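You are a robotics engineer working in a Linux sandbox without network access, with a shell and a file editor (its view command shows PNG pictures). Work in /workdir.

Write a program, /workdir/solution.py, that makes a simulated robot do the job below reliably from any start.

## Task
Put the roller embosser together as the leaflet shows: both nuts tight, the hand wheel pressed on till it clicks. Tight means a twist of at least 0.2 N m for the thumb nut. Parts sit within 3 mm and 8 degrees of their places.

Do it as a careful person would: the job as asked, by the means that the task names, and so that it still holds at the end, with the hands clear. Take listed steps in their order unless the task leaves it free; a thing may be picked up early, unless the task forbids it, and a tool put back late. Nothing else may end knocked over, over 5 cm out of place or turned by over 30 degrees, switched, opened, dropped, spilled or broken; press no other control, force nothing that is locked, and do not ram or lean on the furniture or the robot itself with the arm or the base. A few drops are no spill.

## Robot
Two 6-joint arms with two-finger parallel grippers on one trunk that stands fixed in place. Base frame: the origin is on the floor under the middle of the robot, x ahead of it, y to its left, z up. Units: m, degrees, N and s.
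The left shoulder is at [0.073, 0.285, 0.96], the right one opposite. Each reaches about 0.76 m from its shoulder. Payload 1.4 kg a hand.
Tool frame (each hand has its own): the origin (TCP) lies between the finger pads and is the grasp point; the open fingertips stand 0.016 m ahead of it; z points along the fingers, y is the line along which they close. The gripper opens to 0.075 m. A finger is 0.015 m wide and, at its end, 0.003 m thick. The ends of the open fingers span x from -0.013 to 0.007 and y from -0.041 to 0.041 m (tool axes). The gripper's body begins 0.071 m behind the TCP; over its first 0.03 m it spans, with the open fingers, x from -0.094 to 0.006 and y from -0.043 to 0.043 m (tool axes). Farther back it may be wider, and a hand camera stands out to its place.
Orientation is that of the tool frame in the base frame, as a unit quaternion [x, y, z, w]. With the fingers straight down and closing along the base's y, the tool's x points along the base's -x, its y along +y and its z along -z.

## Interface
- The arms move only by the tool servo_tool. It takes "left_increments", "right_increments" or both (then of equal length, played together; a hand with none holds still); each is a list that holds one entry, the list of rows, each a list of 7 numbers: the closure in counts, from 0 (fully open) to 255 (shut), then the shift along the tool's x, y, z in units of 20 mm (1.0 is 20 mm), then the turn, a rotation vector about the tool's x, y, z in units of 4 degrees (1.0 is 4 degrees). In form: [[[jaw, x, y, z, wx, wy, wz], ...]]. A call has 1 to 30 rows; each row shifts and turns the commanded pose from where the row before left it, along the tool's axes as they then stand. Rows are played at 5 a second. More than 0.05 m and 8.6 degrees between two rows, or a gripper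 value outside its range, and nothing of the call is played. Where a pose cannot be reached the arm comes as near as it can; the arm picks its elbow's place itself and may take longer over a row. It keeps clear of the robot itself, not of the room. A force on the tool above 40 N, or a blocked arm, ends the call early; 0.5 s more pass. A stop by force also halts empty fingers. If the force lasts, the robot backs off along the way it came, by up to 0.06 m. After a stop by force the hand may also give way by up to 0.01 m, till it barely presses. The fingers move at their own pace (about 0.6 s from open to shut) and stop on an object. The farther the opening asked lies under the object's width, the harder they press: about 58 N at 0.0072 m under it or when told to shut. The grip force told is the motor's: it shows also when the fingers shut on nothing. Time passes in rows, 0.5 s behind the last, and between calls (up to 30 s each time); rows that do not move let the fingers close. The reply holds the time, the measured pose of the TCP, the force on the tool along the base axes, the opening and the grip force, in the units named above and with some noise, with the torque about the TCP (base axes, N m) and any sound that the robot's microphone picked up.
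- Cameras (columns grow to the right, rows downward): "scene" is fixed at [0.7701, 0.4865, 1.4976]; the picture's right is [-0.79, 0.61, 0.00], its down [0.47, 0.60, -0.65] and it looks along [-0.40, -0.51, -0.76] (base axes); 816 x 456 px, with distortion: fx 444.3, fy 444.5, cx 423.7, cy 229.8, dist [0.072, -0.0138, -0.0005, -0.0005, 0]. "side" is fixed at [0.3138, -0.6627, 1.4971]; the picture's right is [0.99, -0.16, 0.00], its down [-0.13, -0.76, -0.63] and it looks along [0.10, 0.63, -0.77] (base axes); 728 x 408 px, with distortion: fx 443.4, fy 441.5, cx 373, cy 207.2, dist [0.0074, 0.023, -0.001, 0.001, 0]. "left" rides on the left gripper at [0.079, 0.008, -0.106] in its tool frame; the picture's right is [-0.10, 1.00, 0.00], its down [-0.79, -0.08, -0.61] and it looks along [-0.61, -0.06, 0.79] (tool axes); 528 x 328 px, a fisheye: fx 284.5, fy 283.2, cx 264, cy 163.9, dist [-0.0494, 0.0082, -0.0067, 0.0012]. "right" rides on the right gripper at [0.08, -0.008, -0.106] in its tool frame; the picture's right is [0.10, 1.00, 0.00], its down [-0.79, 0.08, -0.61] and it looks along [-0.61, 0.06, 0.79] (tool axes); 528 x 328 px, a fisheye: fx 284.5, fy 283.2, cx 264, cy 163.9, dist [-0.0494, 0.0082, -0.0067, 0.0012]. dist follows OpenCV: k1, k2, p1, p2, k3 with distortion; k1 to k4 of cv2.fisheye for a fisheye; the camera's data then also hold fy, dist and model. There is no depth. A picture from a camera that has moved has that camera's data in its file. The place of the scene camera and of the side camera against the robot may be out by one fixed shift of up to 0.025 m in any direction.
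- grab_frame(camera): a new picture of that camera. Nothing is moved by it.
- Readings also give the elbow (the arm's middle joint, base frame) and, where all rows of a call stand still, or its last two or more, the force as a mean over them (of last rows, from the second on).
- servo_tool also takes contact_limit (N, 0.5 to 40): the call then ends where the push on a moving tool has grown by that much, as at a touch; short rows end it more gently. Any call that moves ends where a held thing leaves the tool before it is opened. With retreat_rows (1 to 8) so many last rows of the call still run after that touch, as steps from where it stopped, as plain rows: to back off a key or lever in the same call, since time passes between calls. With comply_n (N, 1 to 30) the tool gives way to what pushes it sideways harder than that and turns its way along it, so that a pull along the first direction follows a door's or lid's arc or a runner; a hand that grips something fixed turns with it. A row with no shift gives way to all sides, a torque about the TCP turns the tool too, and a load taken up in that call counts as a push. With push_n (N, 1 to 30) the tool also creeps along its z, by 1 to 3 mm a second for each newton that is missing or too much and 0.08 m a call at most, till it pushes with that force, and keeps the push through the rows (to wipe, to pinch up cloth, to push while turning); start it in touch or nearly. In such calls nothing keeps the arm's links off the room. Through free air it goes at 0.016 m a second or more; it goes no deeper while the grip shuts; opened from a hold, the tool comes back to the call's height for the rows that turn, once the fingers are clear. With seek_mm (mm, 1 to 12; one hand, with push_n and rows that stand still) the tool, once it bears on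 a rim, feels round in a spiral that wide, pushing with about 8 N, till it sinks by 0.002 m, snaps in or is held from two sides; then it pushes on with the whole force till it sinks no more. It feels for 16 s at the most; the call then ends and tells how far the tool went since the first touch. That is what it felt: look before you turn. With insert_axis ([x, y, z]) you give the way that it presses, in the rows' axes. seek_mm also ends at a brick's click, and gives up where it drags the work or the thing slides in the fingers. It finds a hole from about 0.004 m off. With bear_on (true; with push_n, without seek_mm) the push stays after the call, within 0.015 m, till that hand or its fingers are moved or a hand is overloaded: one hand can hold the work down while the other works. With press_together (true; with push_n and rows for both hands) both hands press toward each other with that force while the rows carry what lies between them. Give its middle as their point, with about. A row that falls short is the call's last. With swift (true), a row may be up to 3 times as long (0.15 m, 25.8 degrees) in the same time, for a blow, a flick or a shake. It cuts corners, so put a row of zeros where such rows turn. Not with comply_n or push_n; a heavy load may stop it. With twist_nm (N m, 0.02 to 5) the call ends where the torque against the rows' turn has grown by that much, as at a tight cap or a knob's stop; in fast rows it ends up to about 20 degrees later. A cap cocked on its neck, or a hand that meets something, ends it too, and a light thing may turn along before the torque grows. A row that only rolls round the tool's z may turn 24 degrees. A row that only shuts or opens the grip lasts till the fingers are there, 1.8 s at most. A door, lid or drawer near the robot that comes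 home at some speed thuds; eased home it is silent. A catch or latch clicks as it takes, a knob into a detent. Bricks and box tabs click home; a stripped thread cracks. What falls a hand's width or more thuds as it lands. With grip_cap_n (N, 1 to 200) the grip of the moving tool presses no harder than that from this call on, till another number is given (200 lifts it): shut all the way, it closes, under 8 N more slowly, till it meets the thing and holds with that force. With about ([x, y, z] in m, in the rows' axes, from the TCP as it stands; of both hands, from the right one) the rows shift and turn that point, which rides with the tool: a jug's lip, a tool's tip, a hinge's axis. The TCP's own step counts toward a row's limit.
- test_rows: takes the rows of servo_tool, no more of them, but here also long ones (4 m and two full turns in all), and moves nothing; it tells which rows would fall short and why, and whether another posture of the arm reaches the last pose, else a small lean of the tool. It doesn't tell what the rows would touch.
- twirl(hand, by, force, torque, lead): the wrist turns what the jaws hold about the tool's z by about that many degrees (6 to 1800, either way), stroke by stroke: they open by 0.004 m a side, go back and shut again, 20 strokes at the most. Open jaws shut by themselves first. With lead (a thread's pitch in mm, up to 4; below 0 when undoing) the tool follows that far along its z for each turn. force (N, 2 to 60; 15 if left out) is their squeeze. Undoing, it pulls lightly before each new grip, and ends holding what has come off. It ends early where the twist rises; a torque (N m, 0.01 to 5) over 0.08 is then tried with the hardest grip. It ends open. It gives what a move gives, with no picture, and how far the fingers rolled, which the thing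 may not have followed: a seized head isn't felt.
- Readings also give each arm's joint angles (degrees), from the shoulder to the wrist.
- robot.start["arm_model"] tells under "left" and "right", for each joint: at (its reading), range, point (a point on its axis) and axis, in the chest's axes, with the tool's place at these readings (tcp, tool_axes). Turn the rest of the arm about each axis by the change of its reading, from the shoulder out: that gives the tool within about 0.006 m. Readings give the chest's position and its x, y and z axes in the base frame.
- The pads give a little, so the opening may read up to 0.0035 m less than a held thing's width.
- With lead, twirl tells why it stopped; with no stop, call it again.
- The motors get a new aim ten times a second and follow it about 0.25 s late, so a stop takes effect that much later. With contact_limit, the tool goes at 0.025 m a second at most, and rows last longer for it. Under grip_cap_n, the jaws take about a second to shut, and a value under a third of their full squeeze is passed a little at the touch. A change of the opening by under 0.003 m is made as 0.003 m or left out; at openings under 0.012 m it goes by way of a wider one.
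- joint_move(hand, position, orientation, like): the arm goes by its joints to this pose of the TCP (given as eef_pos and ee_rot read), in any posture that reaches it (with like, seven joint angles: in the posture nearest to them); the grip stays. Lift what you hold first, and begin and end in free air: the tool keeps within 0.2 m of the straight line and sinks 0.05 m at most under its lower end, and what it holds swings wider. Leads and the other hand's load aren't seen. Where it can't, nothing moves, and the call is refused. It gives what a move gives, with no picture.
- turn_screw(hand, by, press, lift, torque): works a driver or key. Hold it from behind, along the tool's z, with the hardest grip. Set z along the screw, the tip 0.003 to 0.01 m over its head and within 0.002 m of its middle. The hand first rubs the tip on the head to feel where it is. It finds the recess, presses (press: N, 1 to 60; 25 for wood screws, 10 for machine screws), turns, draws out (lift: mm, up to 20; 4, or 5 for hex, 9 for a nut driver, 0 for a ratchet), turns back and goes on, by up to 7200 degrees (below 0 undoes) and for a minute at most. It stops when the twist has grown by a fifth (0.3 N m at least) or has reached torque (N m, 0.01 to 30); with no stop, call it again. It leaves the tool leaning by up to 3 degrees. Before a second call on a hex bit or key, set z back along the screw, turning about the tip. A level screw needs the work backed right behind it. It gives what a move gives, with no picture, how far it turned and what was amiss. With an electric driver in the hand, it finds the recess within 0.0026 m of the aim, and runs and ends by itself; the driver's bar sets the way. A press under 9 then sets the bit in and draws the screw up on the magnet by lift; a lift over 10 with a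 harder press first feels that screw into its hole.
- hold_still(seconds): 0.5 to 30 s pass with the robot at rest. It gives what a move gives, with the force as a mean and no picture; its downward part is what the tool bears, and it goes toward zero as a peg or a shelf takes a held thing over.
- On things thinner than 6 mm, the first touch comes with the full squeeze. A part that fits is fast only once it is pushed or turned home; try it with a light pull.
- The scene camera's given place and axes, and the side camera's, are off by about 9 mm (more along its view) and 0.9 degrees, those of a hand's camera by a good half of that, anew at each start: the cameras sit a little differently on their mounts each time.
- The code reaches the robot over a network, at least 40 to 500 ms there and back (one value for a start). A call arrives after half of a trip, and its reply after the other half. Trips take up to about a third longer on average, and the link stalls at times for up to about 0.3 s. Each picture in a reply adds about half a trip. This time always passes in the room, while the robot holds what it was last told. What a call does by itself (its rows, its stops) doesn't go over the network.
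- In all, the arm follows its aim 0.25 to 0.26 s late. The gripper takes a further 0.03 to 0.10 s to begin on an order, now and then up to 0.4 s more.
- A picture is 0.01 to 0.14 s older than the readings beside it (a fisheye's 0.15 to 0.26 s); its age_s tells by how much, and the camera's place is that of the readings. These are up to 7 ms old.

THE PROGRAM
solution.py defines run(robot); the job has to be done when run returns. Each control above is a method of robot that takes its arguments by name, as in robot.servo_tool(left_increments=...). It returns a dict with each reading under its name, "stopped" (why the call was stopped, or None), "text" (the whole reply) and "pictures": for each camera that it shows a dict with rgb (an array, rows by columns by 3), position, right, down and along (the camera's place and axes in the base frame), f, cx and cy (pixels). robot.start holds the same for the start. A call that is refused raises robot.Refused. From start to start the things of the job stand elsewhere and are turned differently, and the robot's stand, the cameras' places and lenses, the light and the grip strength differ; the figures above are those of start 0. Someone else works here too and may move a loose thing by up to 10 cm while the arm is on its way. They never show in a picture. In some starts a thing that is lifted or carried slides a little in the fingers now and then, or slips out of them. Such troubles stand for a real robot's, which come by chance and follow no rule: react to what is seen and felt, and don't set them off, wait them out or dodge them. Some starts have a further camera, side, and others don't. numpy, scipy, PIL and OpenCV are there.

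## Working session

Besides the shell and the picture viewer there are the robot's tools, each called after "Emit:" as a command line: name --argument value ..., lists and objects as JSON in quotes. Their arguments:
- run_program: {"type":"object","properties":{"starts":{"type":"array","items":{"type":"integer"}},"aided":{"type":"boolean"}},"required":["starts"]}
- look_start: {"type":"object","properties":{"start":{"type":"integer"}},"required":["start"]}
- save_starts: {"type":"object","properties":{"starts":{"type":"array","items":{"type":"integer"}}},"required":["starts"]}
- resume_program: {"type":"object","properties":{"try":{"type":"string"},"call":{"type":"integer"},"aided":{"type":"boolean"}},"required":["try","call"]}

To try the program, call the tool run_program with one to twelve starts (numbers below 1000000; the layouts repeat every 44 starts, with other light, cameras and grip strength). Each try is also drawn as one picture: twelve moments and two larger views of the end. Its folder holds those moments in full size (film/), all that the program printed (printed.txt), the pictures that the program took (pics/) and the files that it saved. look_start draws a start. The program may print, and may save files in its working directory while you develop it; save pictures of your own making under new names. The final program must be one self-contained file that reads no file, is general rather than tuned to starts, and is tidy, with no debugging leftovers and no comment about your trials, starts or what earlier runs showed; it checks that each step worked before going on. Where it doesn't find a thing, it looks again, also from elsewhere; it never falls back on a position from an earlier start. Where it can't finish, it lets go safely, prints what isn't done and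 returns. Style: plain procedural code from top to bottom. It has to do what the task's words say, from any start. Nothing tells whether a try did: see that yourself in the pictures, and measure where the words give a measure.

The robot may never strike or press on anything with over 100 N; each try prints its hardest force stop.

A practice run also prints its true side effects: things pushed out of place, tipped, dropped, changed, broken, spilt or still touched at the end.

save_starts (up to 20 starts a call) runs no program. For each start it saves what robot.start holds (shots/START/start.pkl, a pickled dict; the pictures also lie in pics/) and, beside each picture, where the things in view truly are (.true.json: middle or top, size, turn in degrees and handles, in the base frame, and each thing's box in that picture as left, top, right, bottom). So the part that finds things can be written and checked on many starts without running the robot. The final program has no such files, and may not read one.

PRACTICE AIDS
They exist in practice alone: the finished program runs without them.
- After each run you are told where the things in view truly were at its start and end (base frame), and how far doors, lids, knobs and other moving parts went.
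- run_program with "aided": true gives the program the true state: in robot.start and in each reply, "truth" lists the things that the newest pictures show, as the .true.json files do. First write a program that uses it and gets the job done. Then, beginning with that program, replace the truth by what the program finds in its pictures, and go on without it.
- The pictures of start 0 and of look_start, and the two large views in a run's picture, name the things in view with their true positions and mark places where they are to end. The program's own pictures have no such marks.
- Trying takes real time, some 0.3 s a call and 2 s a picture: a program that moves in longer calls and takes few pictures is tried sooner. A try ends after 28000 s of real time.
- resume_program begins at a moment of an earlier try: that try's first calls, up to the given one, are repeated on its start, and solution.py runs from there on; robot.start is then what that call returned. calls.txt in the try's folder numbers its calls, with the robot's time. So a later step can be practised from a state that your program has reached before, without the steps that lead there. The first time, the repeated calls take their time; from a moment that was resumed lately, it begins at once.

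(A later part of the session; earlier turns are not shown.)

```bash
cd /workdir; cat src/f_find.py src/g_detect.py
```

```text
# ---------------------------------------------------------------- finding the mat

TABLE_GUESS = 0.75
CAMERA_SPREAD = spread_of(1.2 * MM, 0.3)


def on_plane(camera, lines, height):
    """Where a camera's sight lines meet a level plane."""
    lines = lines @ camera[:3, :3].T
    return camera[:3, 3] + lines * ((height - camera[2, 3]) / np.minimum(lines[:, 2], -0.02))[:, None]


def balanced(view):
    """The picture's colours as shares of the table top's."""
    return cv2.GaussianBlur(view["rgb"], (0, 0), 0.9) / view["arm"]["white"].astype(np.float32)


def looks_green(colours):
    red, green, blue = np.moveaxis(colours, -1, 0)
    return (green > 1.15 * red) & (red > 0.42 * green) & (blue < 1.05 * green) & (green > 0.13) & (green < 0.65)


def table_samples(view):
    """A grid of pixels that may show the table, with their colours."""
    rows, columns = view["rgb"].shape[:2]
    pixels = np.stack(np.meshgrid(np.arange(2, columns, 3), np.arange(2, rows, 3)), -1).reshape(-1, 2)
    x, y, _ = on_plane(view["camera"], sight_lines(view["lens"], pixels), TABLE_GUESS).T
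    pixels = pixels[(x > 0.08) & (x < 0.85) & (np.abs(y) < 0.75)]
    return pixels, cv2.GaussianBlur(view["rgb"], (0, 0), 1.0)[pixels[:, 1], pixels[:, 0]].astype(float)


def find_white(arm, views):
    """Takes the table top as this camera's white; where it is overexposed, goes by the mat."""
    colours = np.vstack([table_samples(view)[1] for view in views])
    least = colours.min(1)
    white = np.median(colours[(least > 0.45 * colours.max(1)) & (least > 0.5 * np.percentile(least, 95)) & (colours[:, 1] > 0.7 * colours[:, 0])], axis=0)
    green = looks_green(colours / white)
    if white.max() > 240 and green.sum() > 100:
        white = np.maximum(white, np.median(colours[green], axis=0) / (0.27, 0.40, 0.345))
    arm["white"] = white


def find_mat(views):
    """A first pose of the mat and first tilts of the hands: green has to lie on the mat, and bare table beside it."""
    rng, groups = np.random.default_rng(0), []
    for view in views:
        pixels, colours = table_samples(view)
        colours = colours / view["arm"]["white"]
        mask = cv2.morphologyEx(looks_green(balanced(view)).astype(np.uint8), cv2.MORPH_OPEN, np.ones((5, 5)))
        green = mask[pixels[:, 1], pixels[:, 0]] > 0
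        bare = (colours.min(1) > 0.65) & (colours.max(1) < 1.2 * colours.min(1))
        if green.sum() > 100:
            chosen = np.r_[rng.permutation(np.flatnonzero(green))[:900], rng.permutation(np.flatnonzero(bare))[:900]]
            groups.append((view, sight_lines(view["lens"], pixels[chosen]), np.where(green[chosen], 1.0, -0.5)))
    if not groups:
        return None
    arms = list({view["arm"]["hand"]: view["arm"] for view in views}.values())
    inner = (MAT_HALF - MAT_RIM / 2) * MM

    def misfit(values, softness):
        for k, arm in enumerate(arms):
            arm["error"] = usual_error(arm, values[4 + 3 * k:7 + 3 * k])
        found = [values[4:] / 0.05, [(values[2] - TABLE_GUESS) / 0.03]]
        for view, lines, signs in groups:
            points = (on_plane(expected_camera(view), lines, values[2]) - values[:3]) @ spin(values[3] * Z)
            wrong = np.maximum((np.abs(points[:, :2]) - inner).max(1) * np.sign(signs), 0) / softness
            found.append(np.abs(signs) * wrong / np.sqrt(1 + wrong ** 2))
        return np.concatenate(found)

    middle = np.vstack([on_plane(view["camera"], lines[signs > 0], TABLE_GUESS) for view, lines, signs in groups])
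    values = np.r_[np.percentile(middle[:, :2], (3, 97), axis=0).mean(0), TABLE_GUESS, np.zeros(1 + 3 * len(arms))]
    for softness in (0.04, 0.015, 0.006):
        values = least_squares(misfit, values, args=(softness,), x_scale=0.01, max_nfev=8, ftol=1e-3).x
    misfit(values, 1)
    for view in views:
        view["camera"] = expected_camera(view)
    return make_thing("mat", pose(spin(values[3] * Z), values[:3]), spread_of(0.03, (0.001, 0.001, 5)))


def align_with_mat(views, mat, arms):
    """Fits the mat, the cameras and the arms' errors to the edge of the green, in pictures that show no other edge near it."""
    plain = []
    for view in views:
        red = np.clip(balanced(view)[:, :, :1], 0.3, 0.7)
        plain.append(dict(view, **edge_images((255 * np.dstack([red] * 3)).astype(np.uint8))))
        search_camera(plain[-1], [mat], [], spread_of(4 * MM, 1.5))
    for arm in arms:
        arm["error"] = usual_error(arm)
    adjust(plain, [mat], (4, 7, 6, 5, 4, 3, 3), [], CAMERA_SPREAD, arms)
    for view, fitted in zip(views, plain):
        view["camera"] = fitted["camera"]


# ---------------------------------------------------------------- finding the parts

# Mean and scatter of log(red / green), log(blue / green) and log(brightness), with the table top as white.
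COLOURS = {"frame": ((0.62, 0.16, -0.05), (0.22, 0.09, 0.45)), "bridge": ((0.56, 0.15, 0.0), (0.2, 0.09, 0.4)),
           "pad": ((1.45, -0.15, -0.3), (0.33, 0.15, 0.7)), "half": ((0.16, -0.92, -0.3), (0.15, 0.3, 0.9)),
           "flower": ((0.19, -1.05, -0.1), (0.13, 0.32, 0.5)), "wheel": ((-1.3, -0.02, -0.6), (0.33, 0.12, 0.6)),
           "rubber": ((0.03, 0.0, -2.05), (0.14, 0.14, 0.45)), "double": ((0.02, -0.1, -0.5), (0.12, 0.14, 0.65)),
           "nut": ((-0.06, 0.09, 0.1), (0.08, 0.11, 0.5)), "feed": ((-0.04, 0.04, 0.3), (0.06, 0.07, 0.3)),
           "mat": ((-0.36, -0.16, -0.92), (0.09, 0.08, 0.32)), "wood": ((0.11, -0.3, -0.15), (0.07, 0.13, 0.3))}
# The ways a part can lie, each with the turn about the vertical after which it looks the same.
UPRIGHT, ON_SIDE, ON_END = np.eye(4), turn(Y, 90), turn(X, 90)
LIES = {"half": [(UPRIGHT, 180), (turn(X, 180), 180), (ON_SIDE, 360), (ON_END, 360)],
        "double": [(UPRIGHT, 180), (ON_SIDE, 180), (ON_END, 180)], "pad": [(UPRIGHT, 180), (ON_SIDE, 180), (ON_END, 180)],
        "nut": [(UPRIGHT, 1), (ON_END, 180)], "wheel": [(UPRIGHT, 180), (ON_SIDE, 1)],
        "frame": [(UPRIGHT, 360)], "rubber": [(UPRIGHT, 360)], "flower": [(UPRIGHT, 180)],
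        "bridge": [(UPRIGHT, 180)], "feed": [(UPRIGHT, 180)]}
# The share of its edges that the pictures have to bear out for a part to count as found.
LEAST_SUPPORT = {"frame": 0.27, "bridge": 0.36, "rubber": 0.23, "flower": 0.22, "feed": 0.36, "wheel": 0.33,
                 "pad": 0.33, "half": 0.33, "double": 0.38, "nut": 0.52}
STUB = np.outer(np.arange(96, 110), X) * MM
GRID = np.stack(np.meshgrid(np.arange(-204, 261, 4), np.arange(-580, 561, 4), [0], indexing="ij"), -1)[:, :, 0] * MM


def beyond_mat(cell, points):
    """How far outside the mat's edge the points lie, along the mat's x and y."""
    return np.abs(apply(inverse(cell["mat"]["pose"]), points)[..., :2]) - MAT_HALF * MM


def ground_height(cell, points):
    return cell["mat"]["pose"][2, 3] - MAT_THICKNESS * MM * (beyond_mat(cell, points).max(-1) > 0)


def resting(cell, kind, where):
    """The pose moved up or down till the part's lowest corners are on the ground."""
    corners = apply(where, SHAPES[kind]["corners"])
    lowest = corners[:, 2].min()
    return shift(z=ground_height(cell, corners[corners[:, 2] < lowest + 1.5 * MM].mean(0)) - lowest) @ where


def bell(features, mean, scatter):
    return np.exp(-0.5 * np.square((features - np.float32(mean)) / np.float32(scatter)) @ np.ones(3, np.float32)) / np.float32(np.prod(scatter))


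def study_colours(cell, view, sought=None):
    """Adds to a view its colour features, how likely each pixel is bare ground, and which pixels nothing known covers."""
    logs = np.log(balanced(view) + 0.04)
    features = np.dstack([logs[..., 0] - logs[..., 1], logs[..., 2] - logs[..., 1], logs.max(2)])
    features[view["rgb"].max(2) > 245, 1] *= 1.5
    rows, columns = logs.shape[:2]
    coarse = np.stack(np.meshgrid(np.arange(0.5, columns, 2), np.arange(0.5, rows, 2)), -1)
    view["rays"] = sight_lines(view["lens"], coarse)
    ground = on_plane(view["camera"], view["rays"], cell["mat"]["pose"][2, 3])
    outside = cv2.resize(beyond_mat(cell, ground).max(1).reshape(coarse.shape[:2]), (columns, rows))
    table, small = np.zeros(3, np.float32), features[::4, ::4]
    for scatter in ((0.08, 0.08, 0.35), (0.04, 0.05, 0.15)):
        weights = (bell(small, table, scatter) * (outside[::4, ::4] > 0))[:, :, None] + np.float32(1e-3)
        table = cv2.GaussianBlur(small * weights, (0, 0), 6) / cv2.GaussianBlur(weights, (0, 0), 6)[:, :, None]
    view["features"] = features.astype(np.float16)
    view["ground"] = ((outside > -3 * MM) * bell(features, cv2.resize(table, (columns, rows)), (0.035, 0.045, 0.11))
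                      + (outside < 3 * MM) * bell(features, *COLOURS["mat"])
                      + np.where(np.abs(outside + 3 * MM) < 8 * MM, 1, 0.03) * bell(features, *COLOURS["wood"])).astype(np.float32)
    view["open"] = np.ones(coarse.shape[:2], np.float32)
    cover(view, gripper_shape(view["opening"])["pieces"][:7], view["camera"] @ inverse(view["arm"]["mount"]), 0.2)
    for thing in [cell["rests"], STAND] + cell["things"]:
        if thing is not sought:
            cover(view, thing["shape"]["pieces"], thing["pose"], thing["shape"]["radius"])


def cover(view, pieces, where, radius):
    """Marks the pixels that show these convex pieces."""
    camera = inverse(where) @ view["camera"]
    rays = view["rays"] @ camera[:3, :3].T
    near = np.flatnonzero(np.linalg.norm(np.cross(rays, camera[:3, 3]), axis=1) < radius + 2 * MM)
    view["open"].flat[near[blocked(pieces, camera[:3, 3] + rays[near], camera[:3, 3], 1.5 * MM)]] = 0


def evidence(view, kind):
    """For each pixel, from -1 (surely not the colour of this kind of part) to 1 (surely so)."""
    own = bell(view["features"].astype(np.float32), *COLOURS[kind])
    return cv2.morphologyEx((own - view["ground"] - 1) / (own + view["ground"] + 1), cv2.MORPH_OPEN, np.ones((3, 3)))


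def openness(view, pixels):
    return sample(view["open"], pixels / 2 - 0.25) * in_picture(view, pixels)


def from_above(cell, views, images, height):
    """What the images show on the grid, at a height over the ground, and how well each place is seen."""
    points = apply(cell["mat"]["pose"], GRID.reshape(-1, 3))
    points[:, 2] = ground_height(cell, points) + height
    total, weights = 0, 1e-9
    for view, image in zip(views, images):
        local = apply(inverse(view["camera"]), points)
        pixels = project(view["lens"], local)
        weight = openness(view, pixels) * (0.3 / np.linalg.norm(local, axis=1)) ** 5
        total, weights = total + weight * sample(image, pixels), weights + weight
    return ((total - 0.02) / (weights + 0.02)).reshape(GRID.shape[:2]).astype(np.float32), weights.reshape(GRID.shape[:2])


def orientations(kind):
    step = 15 if SHAPES[kind]["radius"] < 0.04 else 4
    return [turn(Z, yaw) @ lie for lie, period in LIES[kind] for yaw in range(0, period, step)]


def likely_places(cell, views, images, kind, count):
    """Places where a patch has the part's colour and outline from above, each with the orientations that suit it."""
    shape, turns = SHAPES[kind], orientations(kind)
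    above = from_above(cell, views, images, {"double": 20, "wheel": 24, "rubber": 18, "flower": 18}.get(kind, 10) * MM)[0]
    if kind not in ("frame", "bridge"):
        length = 19 if shape["radius"] < 0.04 else 45
        above -= np.maximum(*[cv2.morphologyEx(above, cv2.MORPH_OPEN, np.ones(size)) for size in ((1, length), (length, 1))]) + 1
    half, scores = int(shape["radius"] / (4 * MM)) + 3, []
    skin = shape["skin"][np.abs(shape["skin"][:, 0]) < (0.05 if kind in ROLLERS else 1)]
    for where in turns:
        inside = np.zeros((2 * half + 1, 2 * half + 1), np.float32)
        inside[tuple((half + apply(where, skin)[:, :2] / (4 * MM)).round().astype(int).T)] = 1
        around = cv2.dilate(inside, np.ones((5, 5))) - inside
        scores.append(cv2.filter2D(above, -1, inside / inside.sum() - 0.4 * around / around.sum()).astype(np.float16))
    scores = np.array(scores)
    best, places = scores.max(0).astype(float), []
    best[(GRID[..., 0] > 0.172) & (GRID[..., 1] > -0.36) & (GRID[..., 1] < 0.12 + 0.12 * (shape["radius"] < 0.04))] = -9
    while len(places) < count and best.max() > -0.45:
        row, column = np.unravel_index(best.argmax(), best.shape)
        local = scores[:, row, column]
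        suited = local > local.max() - (0.16 if shape["radius"] > 0.04 else 9)
        turned = pose(cell["mat"]["pose"][:3, :3])
        places.append((apply(cell["mat"]["pose"], GRID[row, column]), [turned @ where for where, keep in zip(turns, suited) if keep]))
        best[np.linalg.norm(GRID - GRID[row, column], axis=2) < max(0.022, 0.4 * shape["radius"])] = -9
    return places


def best_views(views, place, count):
    """The numbers of the views that show a place best."""
    marks = []
    for view in views:
        local = apply(inverse(view["camera"]), place + 0.015 * np.array([X + Z, Z - X, Y + Z, Z - Y, Z]))
        marks.append(openness(view, project(view["lens"], local)).mean() ** 2 / np.linalg.norm(local[-1]) ** 2)
    return [k for k in np.argsort(marks)[::-1][:count] if marks[k] > 0.2 * max(marks)]


def rate_pose(view, field, image, kind, where, moves):
    """How well edges and colour bear out a part at this pose plus each of the moves, and how much of it is in view."""
    shape, in_camera = SHAPES[kind], inverse(view["camera"]) @ where
    eye, moves = inverse(in_camera)[:3, 3], moves @ view["camera"][:3, :3]
    edges = drawn_edges(view, in_camera, *outline(shape, eye), shape["step"])
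    if edges["length"].sum() < 30:
        return np.zeros(len(moves)), np.zeros(len(moves)), 0.0
    edges = thinned(edges, 48 if shape["radius"] < 0.04 else 120)
    weights = openness(view, edges["pixels"]) / len(edges["pixels"])
    lines = agreement(field, edges["pixels"] + np.einsum("nij,mj->mni", edges["drift"], moves), edges["normals"]) @ weights
    facing = (shape["normals"] * unit(eye - shape["skin"])).sum(1).clip(0)
    if kind in ROLLERS:
        facing *= np.abs(shape["skin"][:, 0]) < 0.049
    chosen = np.searchsorted(np.cumsum(facing), spaced(0, facing.sum(), facing.sum() / 40))
    pixels, slope = project(view["lens"], apply(in_camera, shape["skin"][chosen]), True)
    colour = sample(image, pixels + np.einsum("nij,mj->mni", slope, moves)) @ openness(view, pixels) / len(pixels)
    return lines, colour, weights.sum()


def leaning(cell, kind, place, turns):
    """The orientations, and those that the part takes where it hangs over the edge of the mat."""
    beyond = beyond_mat(cell, place)
    if abs(beyond.max()) > 0.024 or SHAPES[kind]["radius"] > 0.04:
        return turns
    outward = cell["mat"]["pose"][:3, beyond.argmax()]
    axis = np.cross(Z, outward * np.sign(outward @ (place - cell["mat"]["pose"][:3, 3])))
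    return turns + [turn(axis, tilt) @ where for tilt in (20, 31, 43) for where in turns if abs(where[2, 1]) < 0.5]


def settle(cell, views, thing, others, reaches=(3, 3, 2)):
    """Fits a part that lies on the ground; a part that comes out nearly level is fitted again as level."""
    kind = thing["kind"]
    raised, tilted = kind in ("bridge", "feed"), kind == "bridge" or np.abs(thing["pose"][2, :3]).max() < np.cos(np.radians(1))
    for _ in range(2):
        thing["spread"] = spread_of((4 * MM, 4 * MM, (5 if raised else 0.8) * MM), (6, 6, 8) if tilted else (0.3, 0.3, 8))
        adjust(views, [thing], reaches, others)
        axis = np.abs(thing["pose"][2, :3]).argmax()
        up = thing["pose"][:3, axis] * np.sign(thing["pose"][2, axis])
        if kind != "bridge" and angle_between(up, Z) < 7:
            thing["pose"], tilted = nudged(thing["pose"], np.r_[0, 0, 0, np.cross(up, Z)]), False
        if _ == 0 and not raised:
            thing["pose"] = resting(cell, kind, thing["pose"])


def merit(thing):
    """The length of a fitted thing's edges that is borne out, less what chance would give."""
    return thing["seen"] * (thing["support"] - 0.24)


def bareness(views, points):
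    """How much the views show of bare ground where these points are."""
    pixels = [project(view["lens"], apply(inverse(view["camera"]), points)) for view in views]
    bare = [sample(view["ground"] / (view["ground"] + 20), places) - 0.5 for view, places in zip(views, pixels)]
    return sum(values @ openness(view, places) for view, places, values in zip(views, pixels, bare))


def fit_at(cell, views, images, kind, place, turns, others, reach=0.008):
    """The part near a place that suits the views best, with its mark, or None."""
    chosen = best_views(views, place, 3)
    if not chosen:
        return None
    views, images = [views[k] for k in chosen], [images[k] for k in chosen]
    nearness = min(np.linalg.norm(view["camera"][:3, 3] - place) for view in views)
    fields = [line_field(view, 1.6 if nearness > 0.22 else 2.2) for view in views]
    colour_weight = 0.08 if kind == "double" else 0.25
    heights = {"bridge": (0, 4, 8, 12), "feed": (0, 8)}.get(kind, (0,))
    moves = np.stack(np.meshgrid(*[np.arange(-reach, reach + 1e-6, 2 * MM)] * 2, np.array(heights) * MM), -1).reshape(-1, 3)

    def rate(where, steps):
        lines, colour, seen = zip(*[rate_pose(*shown, kind, where, steps) for shown in zip(views, fields, images)])
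        return sum(lines) / (sum(seen) + 0.1), sum(colour) / (sum(seen) + 0.1)

    guesses, fitted = [], []
    for where in leaning(cell, kind, place, turns):
        where = resting(cell, kind, shift(*place) @ where)
        lines, colour = rate(where, moves)
        marks = lines + colour_weight * colour
        guesses.append((marks.max(), shift(*moves[marks.argmax()]) @ where))
    for _, where in sorted(guesses, key=lambda guess: -guess[0])[:5]:
        thing = make_thing(kind, where, spread_of((3 * MM, 3 * MM, 4 * MM), (9, 5, 2)))
        if kind == "bridge":
            thing["spread"] = spread_of((3 * MM, 3 * MM, 4 * MM), (10, 5, 2), where[:3, :3])
            search_thing(views, thing, others)
        settle(cell, views, thing, others)
        thing["colour"] = rate(thing["pose"], np.zeros((1, 3)))[1][0]
        fitted.append(thing)
    best = max(fitted, key=lambda thing: merit(thing) / fitted[0]["seen"] + colour_weight * thing["colour"])
    if kind == "half":
        over = make_thing(kind, best["pose"] @ turn(X, 180))
        settle(cell, views, over, others)
        best = dict(max(best, over, key=merit), colour=best["colour"])
    if kind == "rubber" and bareness(views, apply(best["pose"], STUB)) > bareness(views, apply(best["pose"], -STUB)):
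        best["pose"] = best["pose"] @ turn(Z, 180)
        settle(cell, views, best, others)
    return best


def overlap(a, b):
    """Whether two parts would be in each other's place."""
    return (distance_to(b["shape"]["pieces"], apply(inverse(b["pose"]) @ a["pose"], a["shape"]["skin"])) < 0).mean() > 0.04
```

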